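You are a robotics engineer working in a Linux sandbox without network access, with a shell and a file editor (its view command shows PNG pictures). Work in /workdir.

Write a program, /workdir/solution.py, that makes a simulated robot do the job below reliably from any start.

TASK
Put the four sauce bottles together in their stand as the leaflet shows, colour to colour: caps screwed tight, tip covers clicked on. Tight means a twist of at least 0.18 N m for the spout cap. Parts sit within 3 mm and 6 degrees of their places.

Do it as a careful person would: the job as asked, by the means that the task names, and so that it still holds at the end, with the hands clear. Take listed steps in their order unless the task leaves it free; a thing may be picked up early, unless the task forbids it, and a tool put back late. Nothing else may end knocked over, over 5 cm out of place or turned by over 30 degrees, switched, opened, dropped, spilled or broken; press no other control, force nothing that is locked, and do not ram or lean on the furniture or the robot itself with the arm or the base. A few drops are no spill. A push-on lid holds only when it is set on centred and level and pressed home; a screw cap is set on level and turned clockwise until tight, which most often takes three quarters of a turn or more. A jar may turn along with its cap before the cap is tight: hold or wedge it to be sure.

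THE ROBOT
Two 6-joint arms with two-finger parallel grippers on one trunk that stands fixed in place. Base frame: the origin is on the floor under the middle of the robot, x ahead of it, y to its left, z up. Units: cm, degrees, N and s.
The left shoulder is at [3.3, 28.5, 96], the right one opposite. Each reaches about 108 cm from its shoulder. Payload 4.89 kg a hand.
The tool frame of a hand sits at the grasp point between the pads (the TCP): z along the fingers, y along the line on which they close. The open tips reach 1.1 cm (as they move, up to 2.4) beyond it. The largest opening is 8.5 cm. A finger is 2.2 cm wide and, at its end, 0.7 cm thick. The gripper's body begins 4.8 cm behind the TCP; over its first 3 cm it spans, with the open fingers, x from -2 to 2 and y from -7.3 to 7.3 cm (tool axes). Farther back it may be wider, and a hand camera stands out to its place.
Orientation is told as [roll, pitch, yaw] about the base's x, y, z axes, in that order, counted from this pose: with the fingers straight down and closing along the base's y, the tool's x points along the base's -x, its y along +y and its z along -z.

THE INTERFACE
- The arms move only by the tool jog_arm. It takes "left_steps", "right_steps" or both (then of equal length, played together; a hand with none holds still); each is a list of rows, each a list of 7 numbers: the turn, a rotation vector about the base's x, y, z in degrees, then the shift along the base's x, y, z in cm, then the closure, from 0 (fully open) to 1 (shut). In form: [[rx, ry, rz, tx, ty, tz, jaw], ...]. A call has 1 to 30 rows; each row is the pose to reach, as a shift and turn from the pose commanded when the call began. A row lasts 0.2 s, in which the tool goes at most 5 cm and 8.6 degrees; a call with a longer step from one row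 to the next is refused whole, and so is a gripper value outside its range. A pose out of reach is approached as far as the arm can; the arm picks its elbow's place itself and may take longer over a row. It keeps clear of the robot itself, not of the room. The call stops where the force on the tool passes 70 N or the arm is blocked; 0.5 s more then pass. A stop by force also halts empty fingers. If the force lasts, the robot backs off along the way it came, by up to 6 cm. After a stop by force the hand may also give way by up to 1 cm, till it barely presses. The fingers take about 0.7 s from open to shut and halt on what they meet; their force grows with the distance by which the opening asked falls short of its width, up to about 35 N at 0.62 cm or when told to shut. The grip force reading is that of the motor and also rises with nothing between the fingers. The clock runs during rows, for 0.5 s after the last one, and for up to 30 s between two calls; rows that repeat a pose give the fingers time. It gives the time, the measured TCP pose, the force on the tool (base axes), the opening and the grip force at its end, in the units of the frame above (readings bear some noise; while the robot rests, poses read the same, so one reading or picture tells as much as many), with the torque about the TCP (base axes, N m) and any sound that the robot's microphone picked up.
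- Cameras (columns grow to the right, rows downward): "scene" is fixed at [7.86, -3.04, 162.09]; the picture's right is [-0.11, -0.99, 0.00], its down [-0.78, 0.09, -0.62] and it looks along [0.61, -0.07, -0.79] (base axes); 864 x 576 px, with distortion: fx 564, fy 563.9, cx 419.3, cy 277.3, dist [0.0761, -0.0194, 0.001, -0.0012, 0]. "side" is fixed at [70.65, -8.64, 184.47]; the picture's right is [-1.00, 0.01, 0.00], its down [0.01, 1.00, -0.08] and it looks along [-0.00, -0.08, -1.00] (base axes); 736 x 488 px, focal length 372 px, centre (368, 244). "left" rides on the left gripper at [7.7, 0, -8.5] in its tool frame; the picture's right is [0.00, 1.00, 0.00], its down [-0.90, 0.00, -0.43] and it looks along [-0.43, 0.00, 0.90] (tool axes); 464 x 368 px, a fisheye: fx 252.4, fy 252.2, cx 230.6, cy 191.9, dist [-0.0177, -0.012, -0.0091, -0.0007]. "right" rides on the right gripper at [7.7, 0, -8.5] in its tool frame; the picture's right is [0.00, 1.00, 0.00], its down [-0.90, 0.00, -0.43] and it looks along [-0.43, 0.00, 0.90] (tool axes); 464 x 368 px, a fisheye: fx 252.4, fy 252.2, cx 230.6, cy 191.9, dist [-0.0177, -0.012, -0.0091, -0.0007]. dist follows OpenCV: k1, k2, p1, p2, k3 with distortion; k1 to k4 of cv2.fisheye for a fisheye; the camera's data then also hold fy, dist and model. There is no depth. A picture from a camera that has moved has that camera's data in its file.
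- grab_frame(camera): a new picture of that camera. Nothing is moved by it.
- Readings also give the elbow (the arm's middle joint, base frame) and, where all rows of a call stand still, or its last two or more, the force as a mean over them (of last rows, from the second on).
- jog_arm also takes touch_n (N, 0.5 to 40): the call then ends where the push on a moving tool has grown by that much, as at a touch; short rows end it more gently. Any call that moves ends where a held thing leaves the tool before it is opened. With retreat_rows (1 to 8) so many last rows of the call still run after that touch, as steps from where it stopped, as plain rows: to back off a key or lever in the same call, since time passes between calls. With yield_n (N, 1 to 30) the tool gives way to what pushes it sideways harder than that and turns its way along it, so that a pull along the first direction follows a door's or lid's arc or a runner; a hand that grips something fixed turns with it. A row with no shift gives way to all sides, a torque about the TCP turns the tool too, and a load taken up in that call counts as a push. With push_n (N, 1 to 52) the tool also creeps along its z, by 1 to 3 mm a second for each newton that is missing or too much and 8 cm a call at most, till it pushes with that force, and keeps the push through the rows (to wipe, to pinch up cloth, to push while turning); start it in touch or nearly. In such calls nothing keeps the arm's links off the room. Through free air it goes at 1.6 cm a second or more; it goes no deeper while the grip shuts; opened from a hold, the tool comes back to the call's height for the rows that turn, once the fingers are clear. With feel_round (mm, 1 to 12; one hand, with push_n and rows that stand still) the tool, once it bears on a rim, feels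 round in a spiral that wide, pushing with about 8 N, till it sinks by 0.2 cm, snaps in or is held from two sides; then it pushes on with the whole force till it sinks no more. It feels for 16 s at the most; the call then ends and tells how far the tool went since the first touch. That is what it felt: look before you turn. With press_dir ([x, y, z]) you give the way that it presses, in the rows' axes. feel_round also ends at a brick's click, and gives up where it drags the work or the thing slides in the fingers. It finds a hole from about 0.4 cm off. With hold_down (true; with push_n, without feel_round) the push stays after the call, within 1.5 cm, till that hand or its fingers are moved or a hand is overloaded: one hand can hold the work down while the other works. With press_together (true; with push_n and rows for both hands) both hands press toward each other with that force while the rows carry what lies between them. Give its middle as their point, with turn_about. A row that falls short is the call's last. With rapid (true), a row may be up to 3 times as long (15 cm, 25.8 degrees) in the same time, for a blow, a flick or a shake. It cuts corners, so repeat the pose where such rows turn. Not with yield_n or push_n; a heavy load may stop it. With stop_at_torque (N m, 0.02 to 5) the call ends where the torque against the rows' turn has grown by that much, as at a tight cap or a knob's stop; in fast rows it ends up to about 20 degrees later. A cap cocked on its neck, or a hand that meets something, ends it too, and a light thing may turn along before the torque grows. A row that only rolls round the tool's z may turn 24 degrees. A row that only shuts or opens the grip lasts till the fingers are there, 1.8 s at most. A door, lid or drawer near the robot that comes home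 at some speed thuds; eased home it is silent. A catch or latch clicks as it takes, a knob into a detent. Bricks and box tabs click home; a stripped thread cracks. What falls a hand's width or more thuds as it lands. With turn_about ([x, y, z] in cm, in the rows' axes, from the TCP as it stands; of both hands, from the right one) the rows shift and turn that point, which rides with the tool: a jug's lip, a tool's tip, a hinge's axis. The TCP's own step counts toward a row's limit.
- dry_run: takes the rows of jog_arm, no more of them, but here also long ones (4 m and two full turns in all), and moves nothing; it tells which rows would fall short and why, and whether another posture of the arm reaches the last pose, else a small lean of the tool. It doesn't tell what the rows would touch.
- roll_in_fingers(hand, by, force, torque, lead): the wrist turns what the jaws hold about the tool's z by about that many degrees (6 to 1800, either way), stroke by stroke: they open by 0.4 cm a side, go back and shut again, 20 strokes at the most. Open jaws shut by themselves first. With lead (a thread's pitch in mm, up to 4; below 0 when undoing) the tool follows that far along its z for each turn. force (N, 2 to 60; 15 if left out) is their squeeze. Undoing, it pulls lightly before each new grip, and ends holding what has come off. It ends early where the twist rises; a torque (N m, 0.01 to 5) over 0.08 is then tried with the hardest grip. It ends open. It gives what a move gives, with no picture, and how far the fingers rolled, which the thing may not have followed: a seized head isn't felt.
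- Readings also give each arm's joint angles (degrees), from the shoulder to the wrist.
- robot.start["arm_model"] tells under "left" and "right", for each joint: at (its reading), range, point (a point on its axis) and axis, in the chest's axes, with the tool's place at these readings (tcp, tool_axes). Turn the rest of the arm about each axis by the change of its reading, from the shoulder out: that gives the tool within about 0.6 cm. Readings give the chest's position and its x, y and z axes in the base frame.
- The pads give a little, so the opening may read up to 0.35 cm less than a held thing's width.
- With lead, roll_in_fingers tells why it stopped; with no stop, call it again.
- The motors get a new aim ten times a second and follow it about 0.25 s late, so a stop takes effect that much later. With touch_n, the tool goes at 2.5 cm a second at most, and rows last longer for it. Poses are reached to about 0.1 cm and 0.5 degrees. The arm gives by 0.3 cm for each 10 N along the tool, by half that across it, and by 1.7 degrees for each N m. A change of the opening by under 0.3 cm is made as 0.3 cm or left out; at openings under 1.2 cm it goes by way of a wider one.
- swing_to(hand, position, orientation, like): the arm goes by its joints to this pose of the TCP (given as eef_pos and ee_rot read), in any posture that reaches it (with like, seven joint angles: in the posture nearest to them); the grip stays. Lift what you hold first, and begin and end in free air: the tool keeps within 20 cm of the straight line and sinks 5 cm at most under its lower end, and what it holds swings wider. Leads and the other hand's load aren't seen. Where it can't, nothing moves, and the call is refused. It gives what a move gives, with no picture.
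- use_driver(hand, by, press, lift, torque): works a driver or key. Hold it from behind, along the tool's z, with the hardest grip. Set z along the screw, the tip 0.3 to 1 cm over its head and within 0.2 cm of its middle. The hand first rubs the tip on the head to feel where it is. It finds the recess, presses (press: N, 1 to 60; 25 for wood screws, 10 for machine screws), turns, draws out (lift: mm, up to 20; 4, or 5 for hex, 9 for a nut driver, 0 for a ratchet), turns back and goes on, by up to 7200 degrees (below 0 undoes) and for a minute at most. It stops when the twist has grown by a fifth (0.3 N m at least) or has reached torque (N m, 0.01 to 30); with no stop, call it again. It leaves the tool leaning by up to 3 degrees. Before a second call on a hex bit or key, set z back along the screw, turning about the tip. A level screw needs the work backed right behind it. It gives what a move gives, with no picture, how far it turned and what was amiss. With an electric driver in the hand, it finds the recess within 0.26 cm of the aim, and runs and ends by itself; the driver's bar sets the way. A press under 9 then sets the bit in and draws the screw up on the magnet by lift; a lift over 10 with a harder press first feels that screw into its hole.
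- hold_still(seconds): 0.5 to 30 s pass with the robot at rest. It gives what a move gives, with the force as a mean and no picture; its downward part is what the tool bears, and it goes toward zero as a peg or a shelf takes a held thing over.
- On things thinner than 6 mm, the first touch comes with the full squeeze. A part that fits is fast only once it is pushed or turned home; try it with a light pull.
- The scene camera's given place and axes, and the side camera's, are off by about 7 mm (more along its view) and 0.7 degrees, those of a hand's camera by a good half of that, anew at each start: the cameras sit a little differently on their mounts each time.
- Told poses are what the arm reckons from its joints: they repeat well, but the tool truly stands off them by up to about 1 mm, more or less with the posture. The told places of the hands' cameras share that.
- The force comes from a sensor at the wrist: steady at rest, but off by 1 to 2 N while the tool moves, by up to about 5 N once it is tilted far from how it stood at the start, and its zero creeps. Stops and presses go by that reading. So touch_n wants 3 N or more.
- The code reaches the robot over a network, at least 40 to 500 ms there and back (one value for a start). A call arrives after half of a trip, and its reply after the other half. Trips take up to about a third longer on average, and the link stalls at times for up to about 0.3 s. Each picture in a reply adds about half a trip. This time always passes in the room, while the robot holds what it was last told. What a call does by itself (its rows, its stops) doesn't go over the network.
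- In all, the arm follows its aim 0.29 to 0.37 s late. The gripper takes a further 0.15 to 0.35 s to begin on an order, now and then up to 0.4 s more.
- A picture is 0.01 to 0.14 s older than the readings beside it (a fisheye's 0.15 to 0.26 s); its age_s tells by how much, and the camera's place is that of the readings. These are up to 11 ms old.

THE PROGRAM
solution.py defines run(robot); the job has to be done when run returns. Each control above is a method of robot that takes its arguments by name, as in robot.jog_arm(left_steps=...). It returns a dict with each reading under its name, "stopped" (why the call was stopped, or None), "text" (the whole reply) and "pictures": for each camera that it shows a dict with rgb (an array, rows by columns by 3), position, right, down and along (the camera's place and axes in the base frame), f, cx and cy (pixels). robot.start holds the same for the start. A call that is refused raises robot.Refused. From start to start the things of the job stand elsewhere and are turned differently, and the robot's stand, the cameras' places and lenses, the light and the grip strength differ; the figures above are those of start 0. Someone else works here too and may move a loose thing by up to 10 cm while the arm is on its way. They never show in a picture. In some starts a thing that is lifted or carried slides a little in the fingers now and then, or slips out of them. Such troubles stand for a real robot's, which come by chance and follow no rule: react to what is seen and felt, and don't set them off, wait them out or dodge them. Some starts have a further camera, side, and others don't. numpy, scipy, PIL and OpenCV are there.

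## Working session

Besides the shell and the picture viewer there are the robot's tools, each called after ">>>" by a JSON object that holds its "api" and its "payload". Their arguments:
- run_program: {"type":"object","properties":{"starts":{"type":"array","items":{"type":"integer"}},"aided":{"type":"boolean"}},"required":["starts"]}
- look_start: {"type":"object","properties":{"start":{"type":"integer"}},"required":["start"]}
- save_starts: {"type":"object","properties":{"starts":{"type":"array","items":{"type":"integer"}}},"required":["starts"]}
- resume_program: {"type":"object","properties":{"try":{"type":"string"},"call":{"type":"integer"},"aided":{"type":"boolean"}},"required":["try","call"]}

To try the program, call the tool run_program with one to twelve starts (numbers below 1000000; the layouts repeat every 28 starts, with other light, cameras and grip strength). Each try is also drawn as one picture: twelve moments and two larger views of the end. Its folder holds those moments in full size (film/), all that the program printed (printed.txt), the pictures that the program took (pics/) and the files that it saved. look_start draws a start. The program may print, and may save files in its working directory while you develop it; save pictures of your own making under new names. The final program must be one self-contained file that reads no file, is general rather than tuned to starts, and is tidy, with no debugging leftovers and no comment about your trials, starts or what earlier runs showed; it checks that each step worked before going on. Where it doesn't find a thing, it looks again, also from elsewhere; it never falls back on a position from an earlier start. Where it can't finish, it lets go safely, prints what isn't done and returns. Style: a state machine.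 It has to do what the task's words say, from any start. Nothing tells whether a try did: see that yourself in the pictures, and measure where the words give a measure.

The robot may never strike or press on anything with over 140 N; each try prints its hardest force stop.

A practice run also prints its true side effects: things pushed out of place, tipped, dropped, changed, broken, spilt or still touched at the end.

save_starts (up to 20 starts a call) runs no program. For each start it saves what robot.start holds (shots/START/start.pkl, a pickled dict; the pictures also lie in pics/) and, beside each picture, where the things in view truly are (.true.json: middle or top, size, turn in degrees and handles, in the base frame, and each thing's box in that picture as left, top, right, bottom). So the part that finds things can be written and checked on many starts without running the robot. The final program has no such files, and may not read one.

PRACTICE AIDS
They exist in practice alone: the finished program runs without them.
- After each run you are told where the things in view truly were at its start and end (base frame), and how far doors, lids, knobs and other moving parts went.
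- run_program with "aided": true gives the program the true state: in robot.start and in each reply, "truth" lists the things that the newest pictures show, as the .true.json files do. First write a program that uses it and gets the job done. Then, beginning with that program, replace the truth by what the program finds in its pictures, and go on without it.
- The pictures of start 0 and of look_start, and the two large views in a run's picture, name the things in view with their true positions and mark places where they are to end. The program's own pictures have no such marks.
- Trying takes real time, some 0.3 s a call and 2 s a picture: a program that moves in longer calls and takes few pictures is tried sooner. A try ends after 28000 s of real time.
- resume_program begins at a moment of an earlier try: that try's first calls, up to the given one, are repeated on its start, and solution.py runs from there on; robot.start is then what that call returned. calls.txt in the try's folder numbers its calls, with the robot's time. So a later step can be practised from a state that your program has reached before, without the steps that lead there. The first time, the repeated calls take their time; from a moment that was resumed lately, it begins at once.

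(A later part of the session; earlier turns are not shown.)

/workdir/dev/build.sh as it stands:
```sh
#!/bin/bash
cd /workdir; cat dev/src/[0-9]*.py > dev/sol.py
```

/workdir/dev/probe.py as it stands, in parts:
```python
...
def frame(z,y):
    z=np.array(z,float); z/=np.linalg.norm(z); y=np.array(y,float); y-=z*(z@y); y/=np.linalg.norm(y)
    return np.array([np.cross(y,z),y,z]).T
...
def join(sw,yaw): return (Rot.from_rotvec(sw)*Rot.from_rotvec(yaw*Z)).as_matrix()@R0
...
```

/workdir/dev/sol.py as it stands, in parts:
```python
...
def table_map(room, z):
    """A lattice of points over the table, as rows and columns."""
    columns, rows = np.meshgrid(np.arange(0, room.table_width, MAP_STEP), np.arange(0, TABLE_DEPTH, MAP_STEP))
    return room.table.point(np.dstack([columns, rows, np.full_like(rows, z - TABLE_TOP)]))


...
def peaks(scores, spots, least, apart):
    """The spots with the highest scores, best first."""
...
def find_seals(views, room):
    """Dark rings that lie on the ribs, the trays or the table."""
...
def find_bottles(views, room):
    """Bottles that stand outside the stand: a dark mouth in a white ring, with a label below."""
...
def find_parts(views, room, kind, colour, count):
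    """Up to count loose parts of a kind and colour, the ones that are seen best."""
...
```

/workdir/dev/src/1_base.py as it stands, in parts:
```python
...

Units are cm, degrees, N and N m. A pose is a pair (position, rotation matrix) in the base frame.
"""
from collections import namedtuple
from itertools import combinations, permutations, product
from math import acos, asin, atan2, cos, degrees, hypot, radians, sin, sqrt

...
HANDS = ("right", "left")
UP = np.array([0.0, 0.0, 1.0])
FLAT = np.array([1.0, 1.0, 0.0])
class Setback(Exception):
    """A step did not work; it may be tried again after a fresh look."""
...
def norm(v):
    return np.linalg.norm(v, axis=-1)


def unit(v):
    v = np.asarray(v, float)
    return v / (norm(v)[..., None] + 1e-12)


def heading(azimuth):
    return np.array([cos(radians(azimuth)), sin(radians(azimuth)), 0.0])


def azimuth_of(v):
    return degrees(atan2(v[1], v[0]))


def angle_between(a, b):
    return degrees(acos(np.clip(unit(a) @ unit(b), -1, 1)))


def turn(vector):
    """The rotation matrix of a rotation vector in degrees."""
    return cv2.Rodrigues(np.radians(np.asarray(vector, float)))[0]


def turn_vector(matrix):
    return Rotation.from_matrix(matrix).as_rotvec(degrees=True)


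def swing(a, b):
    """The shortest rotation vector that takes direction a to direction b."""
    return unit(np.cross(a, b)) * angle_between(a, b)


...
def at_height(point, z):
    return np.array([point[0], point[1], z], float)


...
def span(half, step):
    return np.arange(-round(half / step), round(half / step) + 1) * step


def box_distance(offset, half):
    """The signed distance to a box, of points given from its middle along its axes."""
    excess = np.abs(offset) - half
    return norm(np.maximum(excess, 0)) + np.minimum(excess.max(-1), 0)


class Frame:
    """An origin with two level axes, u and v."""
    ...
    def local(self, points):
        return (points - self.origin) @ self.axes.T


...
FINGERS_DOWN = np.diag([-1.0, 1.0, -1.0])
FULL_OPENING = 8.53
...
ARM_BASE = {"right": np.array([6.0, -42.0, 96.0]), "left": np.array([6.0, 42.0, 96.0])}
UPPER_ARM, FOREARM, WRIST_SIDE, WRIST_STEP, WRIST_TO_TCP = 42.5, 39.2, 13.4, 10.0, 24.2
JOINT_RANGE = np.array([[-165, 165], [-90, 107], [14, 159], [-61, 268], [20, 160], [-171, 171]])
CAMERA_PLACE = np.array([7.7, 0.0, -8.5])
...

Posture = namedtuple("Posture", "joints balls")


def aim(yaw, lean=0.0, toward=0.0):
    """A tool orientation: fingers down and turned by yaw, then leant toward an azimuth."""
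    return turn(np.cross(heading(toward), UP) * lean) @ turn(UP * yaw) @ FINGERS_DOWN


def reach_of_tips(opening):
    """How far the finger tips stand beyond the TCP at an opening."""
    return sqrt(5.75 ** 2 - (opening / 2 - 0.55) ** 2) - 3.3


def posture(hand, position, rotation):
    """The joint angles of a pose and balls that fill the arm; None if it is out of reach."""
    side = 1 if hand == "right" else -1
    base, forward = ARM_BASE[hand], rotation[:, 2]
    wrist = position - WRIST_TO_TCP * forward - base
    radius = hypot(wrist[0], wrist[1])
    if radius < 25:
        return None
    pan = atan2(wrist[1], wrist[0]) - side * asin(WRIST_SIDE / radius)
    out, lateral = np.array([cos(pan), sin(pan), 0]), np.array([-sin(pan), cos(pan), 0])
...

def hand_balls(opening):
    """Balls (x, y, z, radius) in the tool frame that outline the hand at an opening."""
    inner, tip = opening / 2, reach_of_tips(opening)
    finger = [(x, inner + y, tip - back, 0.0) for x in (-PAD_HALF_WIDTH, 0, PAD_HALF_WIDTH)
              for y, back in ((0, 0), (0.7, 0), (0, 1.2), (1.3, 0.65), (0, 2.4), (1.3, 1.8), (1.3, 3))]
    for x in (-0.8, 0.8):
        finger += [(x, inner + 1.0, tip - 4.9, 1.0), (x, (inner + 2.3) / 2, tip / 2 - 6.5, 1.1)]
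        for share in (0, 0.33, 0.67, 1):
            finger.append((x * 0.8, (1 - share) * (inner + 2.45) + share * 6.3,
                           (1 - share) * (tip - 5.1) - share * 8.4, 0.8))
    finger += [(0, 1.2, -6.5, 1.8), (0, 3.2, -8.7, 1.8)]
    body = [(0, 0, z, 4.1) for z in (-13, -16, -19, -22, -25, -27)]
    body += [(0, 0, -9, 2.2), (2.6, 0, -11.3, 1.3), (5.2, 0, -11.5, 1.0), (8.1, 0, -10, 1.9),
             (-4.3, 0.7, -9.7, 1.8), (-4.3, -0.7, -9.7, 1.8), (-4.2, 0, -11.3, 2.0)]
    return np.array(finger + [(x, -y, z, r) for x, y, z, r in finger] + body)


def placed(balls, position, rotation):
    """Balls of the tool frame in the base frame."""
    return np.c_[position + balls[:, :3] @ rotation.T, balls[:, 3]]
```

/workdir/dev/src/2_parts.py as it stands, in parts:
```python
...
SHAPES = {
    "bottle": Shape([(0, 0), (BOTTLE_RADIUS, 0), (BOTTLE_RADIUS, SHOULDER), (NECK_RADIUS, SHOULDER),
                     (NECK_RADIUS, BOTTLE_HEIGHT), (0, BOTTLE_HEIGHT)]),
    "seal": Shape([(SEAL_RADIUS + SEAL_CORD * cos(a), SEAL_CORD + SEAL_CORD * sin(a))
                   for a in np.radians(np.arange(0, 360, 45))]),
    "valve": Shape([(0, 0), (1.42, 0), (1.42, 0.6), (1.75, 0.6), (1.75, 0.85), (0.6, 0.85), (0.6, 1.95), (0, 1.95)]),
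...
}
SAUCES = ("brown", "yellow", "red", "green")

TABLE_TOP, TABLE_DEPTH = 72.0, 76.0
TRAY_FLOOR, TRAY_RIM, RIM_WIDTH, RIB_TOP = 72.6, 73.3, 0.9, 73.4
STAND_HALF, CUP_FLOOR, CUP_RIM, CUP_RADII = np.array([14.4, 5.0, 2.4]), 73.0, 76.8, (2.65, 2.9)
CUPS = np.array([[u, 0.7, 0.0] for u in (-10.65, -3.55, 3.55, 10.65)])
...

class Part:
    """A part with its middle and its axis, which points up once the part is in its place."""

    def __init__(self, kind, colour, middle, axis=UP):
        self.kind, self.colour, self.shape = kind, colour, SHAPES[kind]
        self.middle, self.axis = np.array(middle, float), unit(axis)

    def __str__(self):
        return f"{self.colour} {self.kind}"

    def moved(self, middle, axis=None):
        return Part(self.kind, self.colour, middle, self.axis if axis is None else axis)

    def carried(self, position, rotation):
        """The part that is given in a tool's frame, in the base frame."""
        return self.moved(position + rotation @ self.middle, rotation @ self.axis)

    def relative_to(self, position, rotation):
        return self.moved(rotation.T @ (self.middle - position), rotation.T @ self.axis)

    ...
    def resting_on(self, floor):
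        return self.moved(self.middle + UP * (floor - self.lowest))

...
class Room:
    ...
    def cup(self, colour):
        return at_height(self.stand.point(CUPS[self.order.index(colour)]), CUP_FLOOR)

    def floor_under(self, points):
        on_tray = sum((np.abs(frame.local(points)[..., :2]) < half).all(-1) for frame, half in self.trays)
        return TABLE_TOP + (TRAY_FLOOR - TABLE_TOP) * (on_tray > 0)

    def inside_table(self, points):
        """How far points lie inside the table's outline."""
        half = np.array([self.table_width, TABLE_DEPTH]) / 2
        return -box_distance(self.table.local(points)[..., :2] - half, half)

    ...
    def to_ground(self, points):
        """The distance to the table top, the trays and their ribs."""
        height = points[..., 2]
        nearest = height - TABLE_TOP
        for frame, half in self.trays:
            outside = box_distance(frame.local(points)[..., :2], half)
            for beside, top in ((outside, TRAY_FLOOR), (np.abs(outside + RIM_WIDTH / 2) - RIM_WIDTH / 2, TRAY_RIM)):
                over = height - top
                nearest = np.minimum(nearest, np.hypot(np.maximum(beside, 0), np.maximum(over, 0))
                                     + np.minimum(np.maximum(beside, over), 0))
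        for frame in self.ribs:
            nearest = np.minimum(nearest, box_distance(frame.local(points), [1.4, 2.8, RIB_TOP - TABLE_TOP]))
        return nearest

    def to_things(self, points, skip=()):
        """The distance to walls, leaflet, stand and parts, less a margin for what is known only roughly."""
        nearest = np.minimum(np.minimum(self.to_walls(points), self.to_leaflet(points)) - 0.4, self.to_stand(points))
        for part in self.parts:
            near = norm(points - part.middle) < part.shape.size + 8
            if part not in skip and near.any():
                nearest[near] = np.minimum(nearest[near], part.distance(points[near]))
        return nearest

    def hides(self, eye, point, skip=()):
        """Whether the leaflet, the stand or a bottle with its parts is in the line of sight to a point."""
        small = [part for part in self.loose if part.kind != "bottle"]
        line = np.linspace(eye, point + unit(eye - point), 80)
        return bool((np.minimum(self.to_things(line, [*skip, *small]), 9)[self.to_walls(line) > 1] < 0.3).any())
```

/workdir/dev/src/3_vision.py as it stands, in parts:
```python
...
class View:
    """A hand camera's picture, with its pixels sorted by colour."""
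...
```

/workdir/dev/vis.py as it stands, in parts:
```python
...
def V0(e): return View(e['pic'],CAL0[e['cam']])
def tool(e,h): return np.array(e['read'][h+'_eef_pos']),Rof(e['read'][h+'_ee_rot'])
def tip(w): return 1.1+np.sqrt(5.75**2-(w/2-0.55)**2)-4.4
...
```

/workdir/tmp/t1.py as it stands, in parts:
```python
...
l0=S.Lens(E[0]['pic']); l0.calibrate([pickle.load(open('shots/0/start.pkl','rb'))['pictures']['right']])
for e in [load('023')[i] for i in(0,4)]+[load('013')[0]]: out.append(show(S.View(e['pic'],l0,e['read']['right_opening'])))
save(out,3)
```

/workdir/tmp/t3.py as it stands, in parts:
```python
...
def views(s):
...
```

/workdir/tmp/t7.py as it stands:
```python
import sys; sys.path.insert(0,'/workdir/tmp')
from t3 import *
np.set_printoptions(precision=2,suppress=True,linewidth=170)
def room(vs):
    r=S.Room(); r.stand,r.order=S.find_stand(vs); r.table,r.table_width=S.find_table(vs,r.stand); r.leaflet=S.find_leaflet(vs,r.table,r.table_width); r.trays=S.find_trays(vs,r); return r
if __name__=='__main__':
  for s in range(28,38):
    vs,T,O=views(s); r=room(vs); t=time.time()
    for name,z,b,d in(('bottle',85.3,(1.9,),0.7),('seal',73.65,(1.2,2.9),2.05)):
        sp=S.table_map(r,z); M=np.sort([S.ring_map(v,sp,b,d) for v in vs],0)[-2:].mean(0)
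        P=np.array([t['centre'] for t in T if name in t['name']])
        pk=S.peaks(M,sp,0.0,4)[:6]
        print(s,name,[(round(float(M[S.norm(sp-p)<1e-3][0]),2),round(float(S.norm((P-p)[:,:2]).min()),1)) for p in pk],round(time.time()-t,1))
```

```bash
cd /workdir; python - <<'E'
p='dev/src/1_base.py'; s=open(p).read()
s=s.replace('''def hand_balls(opening):
''','''def pose_of(hand, joints):
    """The pose that joint angles give."""
    side = 1 if hand == "right" else -1
    lift, elbow, fold, tilt, roll = np.radians(joints[1:])
    out, lateral, pitch = heading(side * joints[0]), heading(side * joints[0] + 90), lift + elbow - fold
    step = cos(pitch) * out - sin(pitch) * UP
    forward = side * cos(tilt) * lateral - sin(tilt) * (sin(pitch) * out + cos(pitch) * UP)
    x_axis = -cos(roll) * step - side * sin(roll) * np.cross(forward, step)
    wrist = sum(length * (sin(angle) * out + cos(angle) * UP) for length, angle in ((UPPER_ARM, lift),
                                                                                  (FOREARM, lift + elbow)))
    wrist += ARM_BASE[hand] + side * WRIST_SIDE * lateral + WRIST_STEP * step
    return Pose(wrist + WRIST_TO_TCP * forward, np.array([x_axis, np.cross(forward, x_axis), forward]).T)


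@lru_cache(maxsize=64)
def hand_balls(opening):
''')
s=s.replace("from collections import namedtuple\n","from collections import namedtuple\nfrom functools import lru_cache\n")
s=s.replace('''Posture = namedtuple("Posture", "joints balls")
''','''Posture = namedtuple("Posture", "joints balls")


class Pose(namedtuple("Pose", "position rotation")):
    def shifted(self, offset):
        return Pose(self.position + offset, self.rotation)

    def turned(self, vector, about):
        return Pose(about + turn(vector) @ (self.position - about), turn(vector) @ self.rotation)

    def gap(self, other):
        """The distance and the angle to another pose."""
        return norm(other.position - self.position), norm(turn_vector(other.rotation @ self.rotation.T))

    @property
    def lean(self):
        return angle_between(self.rotation[:, 2], -UP)

    @property
    def eye(self):
        return self.position + self.rotation @ CAMERA_PLACE
''')
s=s.replace("A pose is a pair (position, rotation matrix) in the base frame.","Places are in the robot's base frame unless told otherwise.")
open(p,'w').write(s)

p='dev/src/2_parts.py'; s=open(p).read()
s=s.replace('''    def to_things(self''','''    def to_steps(self, points):
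        """The level distance to the table's edge, the trays' rims and the ribs."""
        nearest = [self.inside_table(points)]
        nearest += [np.abs(box_distance(frame.local(points)[..., :2], half) + 0.5) - 0.5 for frame, half in self.trays]
        nearest += [box_distance(frame.local(points)[..., :2], RIB_HALF) for frame in self.ribs]
        return np.min(nearest, 0)

    def to_things(self''')
s=s.replace("box_distance(frame.local(points), [1.4, 2.8, RIB_TOP - TABLE_TOP])","box_distance(frame.local(points), [*RIB_HALF, RIB_TOP - TABLE_TOP - 0.1])")
s=s.replace("TRAY_FLOOR, TRAY_RIM, RIM_WIDTH, RIB_TOP = 72.6, 73.3, 0.9, 73.4","TRAY_FLOOR, TRAY_RIM, RIM_WIDTH, RIB_TOP, RIB_HALF = 72.6, 73.3, 0.9, 73.4, (1.4, 2.8)")
s=s.replace('''    def floor_under(self''','''    def seat(self, kind, sauce):
        """A part as it sits once it is fitted."""
        bottle = self.fitted.get(("bottle", sauce))
        foot = at_height(bottle.middle, CUP_FLOOR) if bottle else self.cup(sauce)
        return Part(kind, colour_of(kind, sauce), foot + UP * (SEATS[kind] + SHAPES[kind].height / 2))

    def stack(self, sauce):
        return [part for (_, name), part in self.fitted.items() if name == sauce]

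    def move_stand(self, stand):
        """Take over a new place of the stand; what stands in it has gone along if it has really moved."""
        if self.stand and norm(stand.point(CUPS) - self.stand.point(CUPS)).max() > 0.25:
            for part in self.fitted.values():
                part.middle = stand.point(self.stand.local(part.middle))
        self.stand = stand

    def move_stack(self, sauce, point):
        for part in self.stack(sauce):
            part.middle = at_height(point, part.middle[2])

    def floor_under(self''')
s=s.replace('''SAUCES = ("brown", "yellow", "red", "green")
''','''SAUCES = ("brown", "yellow", "red", "green")
SEATS = {"bottle": 0.0, "seal": 11.2, "valve": 12.35, "cap": 11.75, "cover": 16.3}  # bases over the cup's floor
''')
s=s.replace('''class Part:
''','''def colour_of(kind, sauce):
    return {"seal": "black", "valve": "blue"}.get(kind, sauce)


class Part:
''')
open(p,'w').write(s)
E
cat > dev/src/6_arm.py <<'E'


# --------------------------------------------------------------------------- moving the arms

PARKED = {"right": Pose(np.array([30.0, -55.0, 112.0]), aim(0)), "left": Pose(np.array([30.0, 55.0, 112.0]), aim(0))}
ROW_SHIFT, ROW_TURN, ROWS_PER_CALL = 3.5, 7.0, 20
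TRAVEL_MARGIN = 1.5


class Lost(Setback):
    """The part has left the fingers."""


class Link:
    """The robot and its newest readings."""

    def __init__(self, robot):
        self.robot, self.reply = robot, robot.start

    def jog(self, **arguments):
        try:
            self.reply = self.robot.jog_arm(**arguments)
        except self.robot.Refused as refusal:
            raise Setback(f"a move was refused: {refusal}") from None

    def heard(self, sound):
        return any(line.startswith("heard") and sound in line for line in self.reply["text"].splitlines())


def line(start, goal, step=ROW_SHIFT):
    """Poses along the straight way between two poses."""
    distance, angle = start.gap(goal)
    count = int(max(distance / step, angle / ROW_TURN)) + 1
    rotation, shift = turn_vector(goal.rotation @ start.rotation.T), goal.position - start.position
    return [Pose(start.position + shift * share, turn(rotation * share) @ start.rotation)
            for share in np.arange(1, count + 1) / count]


class Arm:
    """One arm with its gripper and its camera."""

    def __init__(self, link, hand, room):
        self.link, self.hand, self.room = link, hand, room
        self.other = self.lens = None
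        self.opening = FULL_OPENING
        self.held = self.held_width = None

    def reading(self, name):
        return np.array(self.link.reply[f"{self.hand}_{name}"], float)

    @property
    def pose(self):
        rotation = Rotation.from_euler("xyz", self.reading("ee_rot"), degrees=True).as_matrix()
        return Pose(self.reading("eef_pos"), rotation @ FINGERS_DOWN)

    @property
    def width(self):
        return float(self.reading("opening"))

    @property
    def load(self):
        """The held part in the base frame."""
        return self.held.carried(*self.pose)

    def joints(self, pose):
        found = posture(self.hand, *pose)
        return found.joints if found else None

    # ---- room to move

    def balls(self, pose, opening, held=None):
        """The arm, the hand and what it holds as balls; None if the pose is out of reach."""
        found = posture(self.hand, *pose)
        if found is None:
            return None
        outline = hand_balls(round(opening, 1))
        return np.vstack([found.balls, placed(np.vstack([outline, held.balls()]) if held else outline, *pose)])

    def clearance(self, poses, opening, held=None, skip=(), other=None):
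        """For each pose the free distance to things and to the ground; other is the other arm as balls."""
        bodies = [self.balls(pose, opening, held) for pose in poses]
        if any(body is None for body in bodies):
            return np.full((2, len(poses)), -np.inf)
        points, radii = np.array(bodies)[..., :3], bodies[0][:, 3]
        things = self.room.to_things(points, skip)
        if other is not None:
            things = np.minimum(things, (norm(points[..., None, :] - other[:, :3]) - other[:, 3]).min(-1) - 0.7)
        return np.array([(things - radii).min(-1), (self.room.to_ground(points) - radii).min(-1)])

    def body(self):
        return self.balls(self.pose, self.width, self.held)

    def joint_path(self, poses):
        """Poses at most a row apart that lead through the given ones with even joint speeds."""
        path = []
        for start, goal in zip(poses, poses[1:]):
            first, last = self.joints(start), self.joints(goal)
            rough = [pose_of(self.hand, joints) for joints in np.linspace(first, last, 9)]
            gaps = np.array([a.gap(b) for a, b in zip(rough, rough[1:])]).max(0) / (ROW_SHIFT, ROW_TURN)
            if gaps.max() > 1e-3:
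                between = np.linspace(first, last, int(gaps.max() * 8) + 2)[1:-1]
                path += [pose_of(self.hand, joints) for joints in between] + [goal, goal]
        return path or [poses[-1]]

    def raised(self, pose, level):
        """A pose lifted until hand and load are above a level, and drawn in as far as the reach asks."""
        body = self.balls(pose, self.width, self.held)
        rise = max(level - (body[:, 2] - body[:, 3]).min(), 0)
        inward = unit((ARM_BASE[self.hand] - pose.position) * FLAT)
        candidates = (pose.shifted(UP * rise + inward * pull) for pull in np.arange(0, 25, 1.5))
        return next((candidate for candidate in candidates if self.joints(candidate) is not None), pose)

    def detours(self, start, goal):
        """Lists of poses to go by, the plainest first."""
        if norm((goal.position - start.position) * FLAT) < 7.5 and start.gap(goal)[1] < 25:
            yield []
        cruise = max([part.middle[2] + part.shape.size for part in self.room.loose] + [78.0]) + 1.5
        for level in sorted({cruise} | {level for level in (83.0, 88.0, 93.0, 97.0, 102.0) if level > cruise}):
            yield [self.raised(start, level), self.raised(goal, level)]
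        for level, back in product((cruise, 93.0, 102.0), (8.0, 16.0)):
            vias = [self.raised(start, level), self.raised(goal, level)]
            for way in (-self.room.stand.v, unit((ARM_BASE[self.hand] - goal.position) * FLAT)):
                drawn = [via.shifted(way * back) for via in vias]
                for middle in (drawn[:1], drawn[1:], drawn):
                    yield [vias[0], *middle, vias[1]]
                yield [vias[0], drawn[1], goal.shifted(way * back)]
                yield [start.shifted(way * back), drawn[0], vias[1]]

    def route(self, goal):
        """A free way to a pose; the margin may be smaller only close to its ends."""
        start = self.pose
        if self.joints(start) is None or self.joints(goal) is None:
            return line(start, goal)
        opening, other = max(self.width, self.opening), self.other.body()
        for vias in self.detours(start, goal):
            if any(self.joints(via) is None for via in vias):
                continue
            path = self.joint_path([start, *vias, goal])
            fine = [start] + [pose for a, b in zip([start] + path, path) for pose in line(a, b, 1.8)]
            free = self.clearance(fine, opening, self.held, other=other).min(0)
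            run = np.cumsum([0] + [norm(b.position - a.position) for a, b in zip(fine, fine[1:])])
            needed = np.minimum(np.minimum(free[0] + 0.1 * run, free[-1] + 0.1 * (run[-1] - run)) - 0.3, TRAVEL_MARGIN)
            if np.isfinite(free).all() and (free >= needed).all():
                return path
        raise Setback(f"the {self.hand} arm has no free way")

    # ---- moves

    def jog(self, rows, **options):
        """Play rows of (turn, shift); tells why they were stopped, if they were."""
        closure = 1 - self.opening / FULL_OPENING
        steps = [[float(value) for value in (*rotation, *shift, closure)] for rotation, shift in rows]
        self.link.jog(**{f"{self.hand}_steps": steps}, **options)
        if self.held and self.width < self.held_width - 0.45:
            raise Lost(f"the {self.held} has left the fingers")
        return self.link.reply["stopped"]

    def follow(self, path, **options):
        for first in range(0, len(path), ROWS_PER_CALL):
            position, rotation = self.pose
            stop = self.jog([(turn_vector(pose.rotation @ rotation.T), pose.position - position)
                             for pose in path[first:first + ROWS_PER_CALL]], **options)
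            if stop:
                return stop
        return None

    def shift(self, offset, step=2.0, **options):
        """Move by an offset from the pose that was last commanded."""
        count = int(norm(offset) / step) + 1
        return self.jog([(np.zeros(3), offset * min(n / count, 1)) for n in range(1, count + 2)], **options)

    def back_off(self, offset):
        """Move clear of a contact; a stop on the way does not keep the hand there."""
        goal = self.pose.shifted(offset)
        if self.shift(offset):
            self.follow(line(self.pose, goal, 2.0))

    def glide(self, goal, touch=6.0):
        """Go straight to a pose, gently; tells whether it was reached without a touch."""
        self.follow(line(self.pose, goal, 1.5) + [goal], touch_n=touch)
        return self.pose.gap(goal)[0] < 0.3

    def settle(self, goal):
        """Go to a pose close by, as exactly as the arm can."""
        for _ in range(3):
            distance, angle = self.pose.gap(goal)
            if distance < 0.06 and angle < 0.45:
                break
            if self.follow(line(self.pose, goal, 2.0) + [goal]):
                raise Setback(f"the {self.hand} hand met something")

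    def travel(self, goal, opening=None):
        if opening is not None:
            self.opening = opening
        for _ in range(2):
            stop = self.follow(self.route(goal) + [goal])
            if stop and "held thing" not in stop:
                raise Setback(f"the {self.hand} arm was stopped on its way: {stop}")
            distance, angle = self.pose.gap(goal)
            if distance < 0.5 and angle < 2:
                return
        raise Setback(f"the {self.hand} arm did not get to its place")

    def park(self):
        if self.pose.gap(PARKED[self.hand])[0] > 2:
            self.travel(PARKED[self.hand])

    def grip(self, opening):
        self.opening = opening
        self.jog([(np.zeros(3), np.zeros(3))] * 3)

    def release(self, opening):
        self.held = None
        self.grip(opening)

    # ---- pictures

    def picture(self):
        return self.link.robot.grab_frame(camera=self.hand)["pictures"][self.hand]

    def look(self):
        return View(self.picture(), self.lens, self.width)

    def look_at(self, point, spots, skip=(), side=None):
        """Look at a point from a free place that puts it at one of some spots of the tool frame.

        If side is given, the camera is to look from that direction.
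        """
        outward, now = azimuth_of(point - ARM_BASE[self.hand]), self.joints(self.pose)
        leans = [(0, 0)] + [(lean, outward + off) for lean in (15, 30, 45) for off in (0, -50, 50)]
        options = []
        for (rank, spot), (lean, toward), yaw in product(enumerate(spots), leans, range(0, 360, 30)):
            rotation = aim(yaw, lean, toward)
            pose = Pose(point - rotation @ spot, rotation)
            joints = self.joints(pose)
            if joints is not None:
                cost = rank + lean / 20 + abs(joints[5]) / 120 + (0 if now is None else abs(joints - now).max() / 200)
                cost += (angle_between(pose.eye - point, UP) if side is None
                         else angle_between((pose.eye - point) * FLAT, side)) / 25
                options.append((cost, len(options), pose))
        for _, _, pose in sorted(options):
            if (self.clearance([pose], FULL_OPENING, self.held, other=self.other.body()).min() > TRAVEL_MARGIN
                    and not self.room.hides(pose.eye, point, skip)):
                self.travel(pose, None if self.held else max(self.opening, 6.0))
                return self.look()
        raise Setback(f"the {self.hand} hand has no place to look from")
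E
cat > dev/src/7_plan.py <<'E'


# --------------------------------------------------------------------------- planning grasps

# Where the pads take a part: the height over its base, its width there, the opening to come with,
# how far the tips reach past that point, and whether they close along the axis. The first hold of
# each kind is the one to fit it with.
Hold = namedtuple("Hold", "height width opening depth endwise", defaults=[False])
HOLDS = {
    "bottle": (Hold(12.4, 3.4, 5.5, 0.7), Hold(9.3, 5.0, 6.6, 1.2)),
    "seal": (Hold(0.25, 0.75, 1.6, 0.25),),
    "valve": (Hold(1.55, 1.2, 3.0, 0.42), Hold(0.72, 3.5, 4.8, 0.5)),
    "cap": (Hold(1.5, 4.5, 5.7, 0.9),),
    "cover": (Hold(0.95, 1.4, 2.8, 0.6), Hold(0.9, 1.8, 3.0, 0.5, True)),
}
SEAL_OFFSET = 1.88
RIGHTS_ITSELF = {"bottle": 0, "seal": 0, "valve": 25, "cap": 25, "cover": 0}  # from this tilt, when let go
MOST_LEAN, APPROACH, GROUND_GAP = 55.0, 4.5, 0.1
# Where the held part hovers for the last look: how far over the top of what it goes on, and how far beside it.
HOVER = {"bottle": (1.5, 0.0), "seal": (4.0, 3.0), "valve": (4.0, 2.5), "cap": (4.5, 2.7), "cover": (3.0, 4.5)}
TOPS = {"bottle": 3.8, "seal": 13.0, "valve": 13.0, "cap": 14.3, "cover": 17.25}  # over the cup's floor

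# purpose is "fit", "raise" (stand it up on a free spot) or "move" (lay it down where it is easier to take).
Grasp = namedtuple("Grasp", "arm hold pose approach held purpose cost")
Drop = namedtuple("Drop", "pose part")


def tidied(part):
    """The part with a tilt that is within the noise of a plain one set to that."""
    for tilt in (0, 90, 180):
        if abs(part.tilt - tilt) < 7:
            return part.moved(part.middle, sin(radians(tilt)) * unit(part.axis * FLAT) + cos(radians(tilt)) * UP)
    return part


def orientations(part, hold, level):
    """Tool orientations whose pads fit a hold; level is a direction to count from for an upright part."""
    if hold.endwise:
        closings = [part.axis, -part.axis]
    else:
        first = unit(np.cross(part.axis, UP)) if abs(part.axis[2]) < 0.999 else level
        closings = [turn(part.axis * angle) @ first for angle in range(0, 360, 15)]
    for closing in closings:
        if abs(closing[2]) < 0.52:
            for pitch in span(60, 7.5):
                forward = turn(closing * pitch) @ unit(closing * closing[2] - UP)
                yield np.array([np.cross(closing, forward), closing, forward]).T


def grip_pose(part, hold, rotation, to_ground, side=0):
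    """The pose that has a hold's point between the pads, the fingers clear of ground and part; None if there is none."""
    point = part.point(hold.height) + rotation[:, 1] * side * SEAL_OFFSET
    tip = reach_of_tips(hold.width)
    fingers = np.vstack([hand_balls(round(hold.width + 0.3, 1)), hand_balls(hold.opening)])
    fingers = fingers[fingers[:, 2] > -4]
    for toward_corner in (0.0, 0.5) if abs(rotation[2, 0]) > 0.2 else (0.0,):
        position = point - rotation @ [-toward_corner * np.sign(rotation[2, 0]), 0, tip - hold.depth]
        for rise in np.arange(0, 0.9, 0.08):
            pose = Pose(position + UP * rise, rotation)
            on_pad = rotation.T @ (point - pose.position)
            if abs(on_pad[0]) > 0.85 or tip - on_pad[2] < min(0.6 * hold.depth, 0.33):
                break
            balls = placed(fingers, *pose)
            if (to_ground(balls[:, :3]) - balls[:, 3]).min() >= GROUND_GAP and (
                    part.kind == "seal" or (part.distance(balls[:, :3]) - balls[:, 3]).min() >= GROUND_GAP):
                return pose
    return None


def centred(held, hold, side):
    """A part in the tool frame, as the closing pads have lined it up."""
    axis = np.sign(held.axis) * [0, 1, 0] if hold.endwise else unit(held.axis * [1, 0, 1])
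    point = held.point(hold.height) * [1, 0, 1] - [0, side * SEAL_OFFSET, 0]
    return held.moved(point + axis * (held.shape.height / 2 - hold.height), axis)


def strain(joints):
    """A cost for joints near the ends of their ranges."""
    spare = np.minimum(joints - JOINT_RANGE[:, 0], JOINT_RANGE[:, 1] - joints)
    return np.maximum(1 - spare / 12, 0).sum() * 1.5 + abs(joints[5]) / 200


def hover_over(arm, held, rotation, seat):
    """The pose from which the camera sees both a held part and its seat."""
    over, beside = HOVER[held.kind]
    camera_side = unit(rotation[:, 0] * FLAT)
    if rotation[2, 0] > 0.3:
        camera_side = -camera_side
    middle = at_height(seat.middle, CUP_FLOOR + TOPS[held.kind] + over + held.shape.height / 2)
    return Pose(middle - camera_side * beside * (1 if rotation[2, 0] < 0.3 else -1) - rotation @ held.middle, rotation)


def plan_fitting(arm, held, sauce):
    """The orientation in which a held part goes into its seat best; None if there is none."""
    room, options = arm.room, []
    seat = room.seat(held.kind, sauce)
    upright = turn(swing(FINGERS_DOWN @ held.axis, UP)) @ FINGERS_DOWN
    for yaw in range(0, 360, 15):
        rotation = turn(UP * (room.stand.yaw + yaw)) @ upright
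        final, hover = Pose(seat.middle - rotation @ held.middle, rotation), hover_over(arm, held, rotation, seat)
        joints = [arm.joints(pose) for pose in (final, hover)]
        if all(entry is not None for entry in joints):
            off_front = angle_between((hover.eye - seat.middle) * FLAT, -room.stand.v)
            options.append((max(map(strain, joints)) + off_front / 60, yaw, final, hover))
    width = HOLDS[held.kind][0].opening
    for _, _, final, hover in sorted(options):
        if (arm.clearance([final, hover], width, skip=room.stack(sauce)).min() > 0.4
                and arm.clearance([hover], width, held).min() > 0.8):
            return final.rotation
    return None


def free_spots(room, part):
    """Places with much room round them that the right hand reaches from straight above, the best first."""
    spots = table_map(room, TABLE_TOP)[::5, ::5]
    spots[..., 2] = room.floor_under(spots)
    free = np.minimum(room.to_things(spots + UP, [part]), room.to_steps(spots) + 1.5)
    free = np.minimum(free, room.inside_table(spots) - 1.5)
    reach = norm((spots - ARM_BASE["right"]) * FLAT)
    score = np.minimum(free, 8) + 3 - norm((spots - part.middle) * FLAT) / 40 - np.maximum(reach - 74, 0) / 8
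    return peaks(score * (free > part.shape.radius + 2.2) * (reach > 48) * (reach < 86), spots, 0, 5)[:8]


def plan_drop(arm, held, hold, rotation, part, sauce, follow_up):
    """Where and how to set down a part that is held in an orientation; None if there is no good way.

    With follow_up it must be possible to take the part from there and get on with it.
    """
    for spot in free_spots(arm.room, part):
        options = []
        for yaw in range(0, 360, 20):
            turned = turn(UP * yaw) @ rotation
            pose = Pose(spot - turned @ held.middle, turned)
            body = placed(np.vstack([hand_balls(hold.opening), hand_balls(round(hold.width, 1)), held.balls()]), *pose)
            pose = pose.shifted(UP * (spot[2] + GROUND_GAP - (body[:, 2] - body[:, 3]).min()))
            joints = arm.joints(pose)
            if joints is not None:
                top_end = (turned @ held.axis) * FLAT
                options.append((strain(joints) - top_end @ unit(ARM_BASE["right"] - spot), yaw, pose))
        tried = 0
        for _, _, pose in sorted(options):
            things, ground = arm.clearance([pose, pose.shifted(UP * APPROACH)], hold.opening, held, [part]).min(1)
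            if things < 1.0 or ground < 0:
                continue
            lying = held.carried(*pose)
            if lying.tilt <= RIGHTS_ITSELF[part.kind] + 1:
                lying = lying.moved(lying.point(0) + UP * lying.shape.height / 2, UP)
            lying = lying.resting_on(spot[2])
            if not follow_up or plan_grasp([arm if arm.hand == "right" else arm.other], lying, sauce, part):
                return Drop(pose, lying)
            tried += 1
            if tried == 3:
                break
    return None


def drop_rotation(grasp_rotation, held, purpose):
    """The orientation, apart from its yaw, in which a held part is set down."""
    if purpose == "move":
        return grasp_rotation
    upright = turn(swing(FINGERS_DOWN @ held.axis, UP)) @ FINGERS_DOWN
    excess = max(angle_between(upright[:, 2], -UP) - MOST_LEAN, 0)
    return turn(unit(np.cross(upright[:, 2], -UP)) * excess) @ upright


def purposes(part, rank, rotation):
    """What a grasp can be good for, with a cost for each."""
    slant = angle_between(rotation[:, 2], -part.axis)
    if rank == 0 and slant <= (MOST_LEAN if part.kind == "cover" else 1):
        yield "fit", (slant / 40) ** 2 + (1.5 if rotation[:, 0] @ part.axis < -0.2 else 0)
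    if abs(rotation[:, 1] @ part.axis) < 0.5:
        if slant <= MOST_LEAN + RIGHTS_ITSELF[part.kind]:
            yield "raise", 6 + (min(slant, MOST_LEAN) / 40) ** 2 + max(slant - MOST_LEAN, 0) / 10
        elif part.tilt > 150 and slant - MOST_LEAN < 100:
            yield "raise", 8 + slant / 20
    if part.tilt > 10:
        yield "move", 14


def plan_grasp(arms, part, sauce, instead_of=None):
    """The best way to take a part; None if there is none.

    instead_of is the part's present self when this looks ahead to a place where it is to be laid.
    """
    room, skip, part = arms[0].room, [part, instead_of], tidied(part)
    options = []
    for rank, hold in enumerate(HOLDS[part.kind]):
        for rotation in orientations(part, hold, room.table.v):
            cost = 2 * rank + (angle_between(rotation[:, 2], -UP) / 40) ** 2 + 6 * abs(rotation[2, 1])
            if part.kind == "seal":
                cost += 3 * abs(rotation[:, 1] @ room.table.u)
            for (purpose, extra), arm, side in product(purposes(part, rank, rotation), arms,
                                                       (1, -1) if part.kind == "seal" else (0,)):
                if purpose != "move" or not instead_of:
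                    total = cost + extra + (2 if arm.hand == "left" else 0)
                    options.append((total, len(options), arm, hold, rotation, side, purpose))
    best = None
    for cost, _, arm, hold, rotation, side, purpose in sorted(options):
        if best and cost >= best.cost:
            break
        if arm.joints(Pose(part.point(hold.height) - rotation[:, 2] * 1.5, rotation)) is None:
            continue
        pose = grip_pose(part, hold, rotation, room.to_ground, side)
        if pose is None:
            continue
        approach = pose.shifted(APPROACH * unit(UP - rotation[:, 2]))
        things, ground = arm.clearance(line(approach, pose, 1.2) + [approach], hold.opening, skip=skip).min(1)
        if things < 0.15 or ground < 0.05:
            continue
        now = arm.joints(arm.pose)
        cost += 3 * max(1.2 - things, 0) + max(strain(arm.joints(entry)) for entry in (pose, approach))
        cost += 0 if now is None else abs(arm.joints(approach) - now).max() / 150
        if best and cost >= best.cost:
            continue
        held = centred(part.relative_to(*pose), hold, side)
        if purpose == "fit":
            possible = plan_fitting(arm, held, sauce) is not None
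        else:
            possible = plan_drop(arm, held, hold, drop_rotation(rotation, held, purpose), instead_of or skip[0], sauce,
                                 follow_up=purpose == "move")
        if possible:
            best = Grasp(arm, hold, pose, approach, held, purpose, cost)
    return best
E
dev/build.sh; cat > tmp/t10.py <<'E'
import sys; sys.path.insert(0,'/workdir/tmp')
from t7 import *
rng=np.random.default_rng(0)
for k in range(200):
    h=S.HANDS[k%2]; p=rng.uniform([30,-50,75],[100,40,110]); R=S.aim(rng.uniform(-180,180),rng.uniform(0,70),rng.uniform(-180,180))
    a=S.posture(h,p,R)
    if a: assert max(S.pose_of(h,a.joints).gap(S.Pose(p,R)))<1e-4
class L: 
    def __init__(s): s.reply={}; [s.set(h,S.PARKED[h],8.53) for h in S.HANDS]
    def set(s,h,pose,w): s.reply.update({h+'_eef_pos':pose.position,h+'_ee_rot':S.Rotation.from_matrix(pose.rotation@S.FINGERS_DOWN).as_euler('xyz',degrees=True),h+'_opening':w})
def full(s):
    import os
    f=f'/workdir/tmp/room{s}.pkl'
    if os.path.exists(f): return pickle.load(open(f,'rb'))
    vs,T,O=views(s); r=room(vs)
    r.loose=S.find_bottles(vs,r)+S.find_seals(vs,r)
    for kind,cols,n in(('valve',['blue'],4),('cap',S.SAUCES,1),('cover',S.SAUCES,1)):
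        for c in cols: r.loose+=S.find_parts(vs,r,kind,c,n)
    r.ribs=[S.Frame(S.at_height(p.middle,72),r.table.yaw) for p in r.loose if p.kind=='seal']
    pickle.dump(r,open(f,'wb')); return r
if __name__=='__main__':
  for s in map(int,sys.argv[1:]):
    r=full(s); l=L(); arms=[S.Arm(l,h,r) for h in S.HANDS]; arms[0].other,arms[1].other=arms[1],arms[0]
    for kind in S.SEATS:
        out=[]
        for sauce in r.order:
            p=[p for p in r.loose if p.kind==kind and p.colour==S.colour_of(kind,sauce)][0]; txt=f"{S.norm((p.middle-S.ARM_BASE['right'])*S.FLAT):.0f}/{p.tilt:.0f}:"
            for n in range(4):
                t=time.time(); g=S.plan_grasp(arms,p,sauce)
                if not g: txt+='NONE'; break
                txt+=f"{g.arm.hand[0]}{g.purpose}{S.HOLDS[kind].index(g.hold)}({g.pose.lean:.0f},c{g.cost:.0f},{time.time()-t:.1f}s)"
                if g.purpose=='fit': break
                d=S.plan_drop(g.arm,g.held,g.hold,S.drop_rotation(g.pose.rotation,g.held,g.purpose),p,sauce,g.purpose=='move')
                r.loose.remove(p); p=d.part; r.loose.append(p)
            r.loose.remove(p); r.fitted[kind,sauce]=r.seat(kind,sauce); out.append(txt)
        print(s,kind,' | '.join(out))
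E
python tmp/t10.py 28 29 30
```

```text
28 bottle 72/0:rfit0(0,c1,0.1s) | 77/0:rfit0(0,c1,0.1s) | 54/0:rfit0(0,c0,0.1s) | 58/0:rfit0(0,c1,0.1s)
28 seal 58/0:rfit0(0,c1,0.1s) | 64/0:rfit0(0,c1,0.1s) | 59/0:rfit0(0,c1,0.1s) | 66/0:rfit0(0,c1,0.1s)
28 valve 81/1:rfit0(0,c1,0.1s) | 70/3:rfit0(0,c1,0.1s) | 58/179:rmove1(0,c16,9.1s)rmove1(0,c17,6.4s)rmove1(0,c17,6.4s)rmove1(0,c17,6.5s) | 88/1:rraise0(15,c7,0.5s)rfit0(0,c1,0.1s)
28 cap 95/121:rmove0(23,c15,0.3s)rraise0(45,c12,0.1s)rfit0(0,c1,0.1s) | 91/0:rfit0(0,c1,0.1s) | 85/89:rraise0(15,c11,0.1s)rfit0(0,c1,0.1s) | 85/2:rfit0(0,c1,0.1s)
28 cover 64/90:rfit0(45,c5,0.1s) | 104/90:NONE | 101/90:rmove0(53,c18,0.1s)rfit0(45,c4,0.0s) | 60/90:rmove0(8,c15,0.6s)rfit0(45,c4,0.0s)
29 bottle 88/0:rfit0(0,c1,0.2s) | 93/0:lfit0(0,c2,0.1s) | 94/0:lfit0(0,c2,0.1s) | 109/0:lfit0(0,c2,0.1s)
29 seal 80/0:rfit0(0,c1,0.1s) | 73/0:rfit0(0,c1,0.1s) | 82/0:rfit0(0,c1,0.1s) | 74/0:rfit0(0,c1,0.1s)
29 valve 71/1:rfit0(0,c1,0.1s) | 74/2:rfit0(0,c1,0.1s) | 85/0:rfit0(0,c1,0.1s) | 94/2:rraise0(8,c7,0.3s)rfit0(0,c1,0.2s)
29 cap 100/94:lraise0(38,c12,0.1s)rfit0(0,c1,0.1s) | 103/1:rraise0(38,c9,0.1s)rfit0(0,c1,0.1s) | 97/90:rmove0(17,c17,0.4s)rraise0(45,c9,0.1s)rfit0(0,c1,0.1s) | 98/0:rraise0(23,c7,0.2s)rfit0(0,c1,0.1s)
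29 cover 79/90:rfit0(45,c3,0.0s) | 87/90:NONE | 76/90:NONE | 64/90:rmove0(0,c15,0.4s)rfit0(38,c3,0.0s)
30 bottle 88/0:rfit0(0,c1,0.2s) | 67/0:rfit0(0,c1,0.2s) | 72/0:rfit0(0,c1,0.2s) | 92/0:lfit0(0,c2,0.1s)
30 seal 74/0:rfit0(0,c1,0.1s) | 82/0:rfit0(0,c1,0.1s) | 80/0:rfit0(0,c1,0.1s) | 73/0:rfit0(0,c1,0.1s)
30 valve 69/0:rfit0(0,c1,0.1s) | 67/1:rfit0(0,c1,0.1s) | 90/1:rfit0(0,c1,0.1s) | 93/1:rraise0(8,c7,0.3s)rfit0(0,c1,0.2s)
30 cap 105/120:rraise0(45,c15,0.1s)rfit0(0,c1,0.1s) | 99/90:rraise0(45,c9,0.1s)rfit0(0,c1,0.1s) | 83/91:rraise0(45,c10,0.1s)rfit0(0,c1,0.1s) | 94/0:rraise0(15,c7,0.3s)rfit0(0,c1,0.1s)
30 cover 75/90:NONE | 73/90:rfit0(45,c8,0.1s) | 95/90:NONE | 70/89:rfit0(38,c3,0.0s)
```

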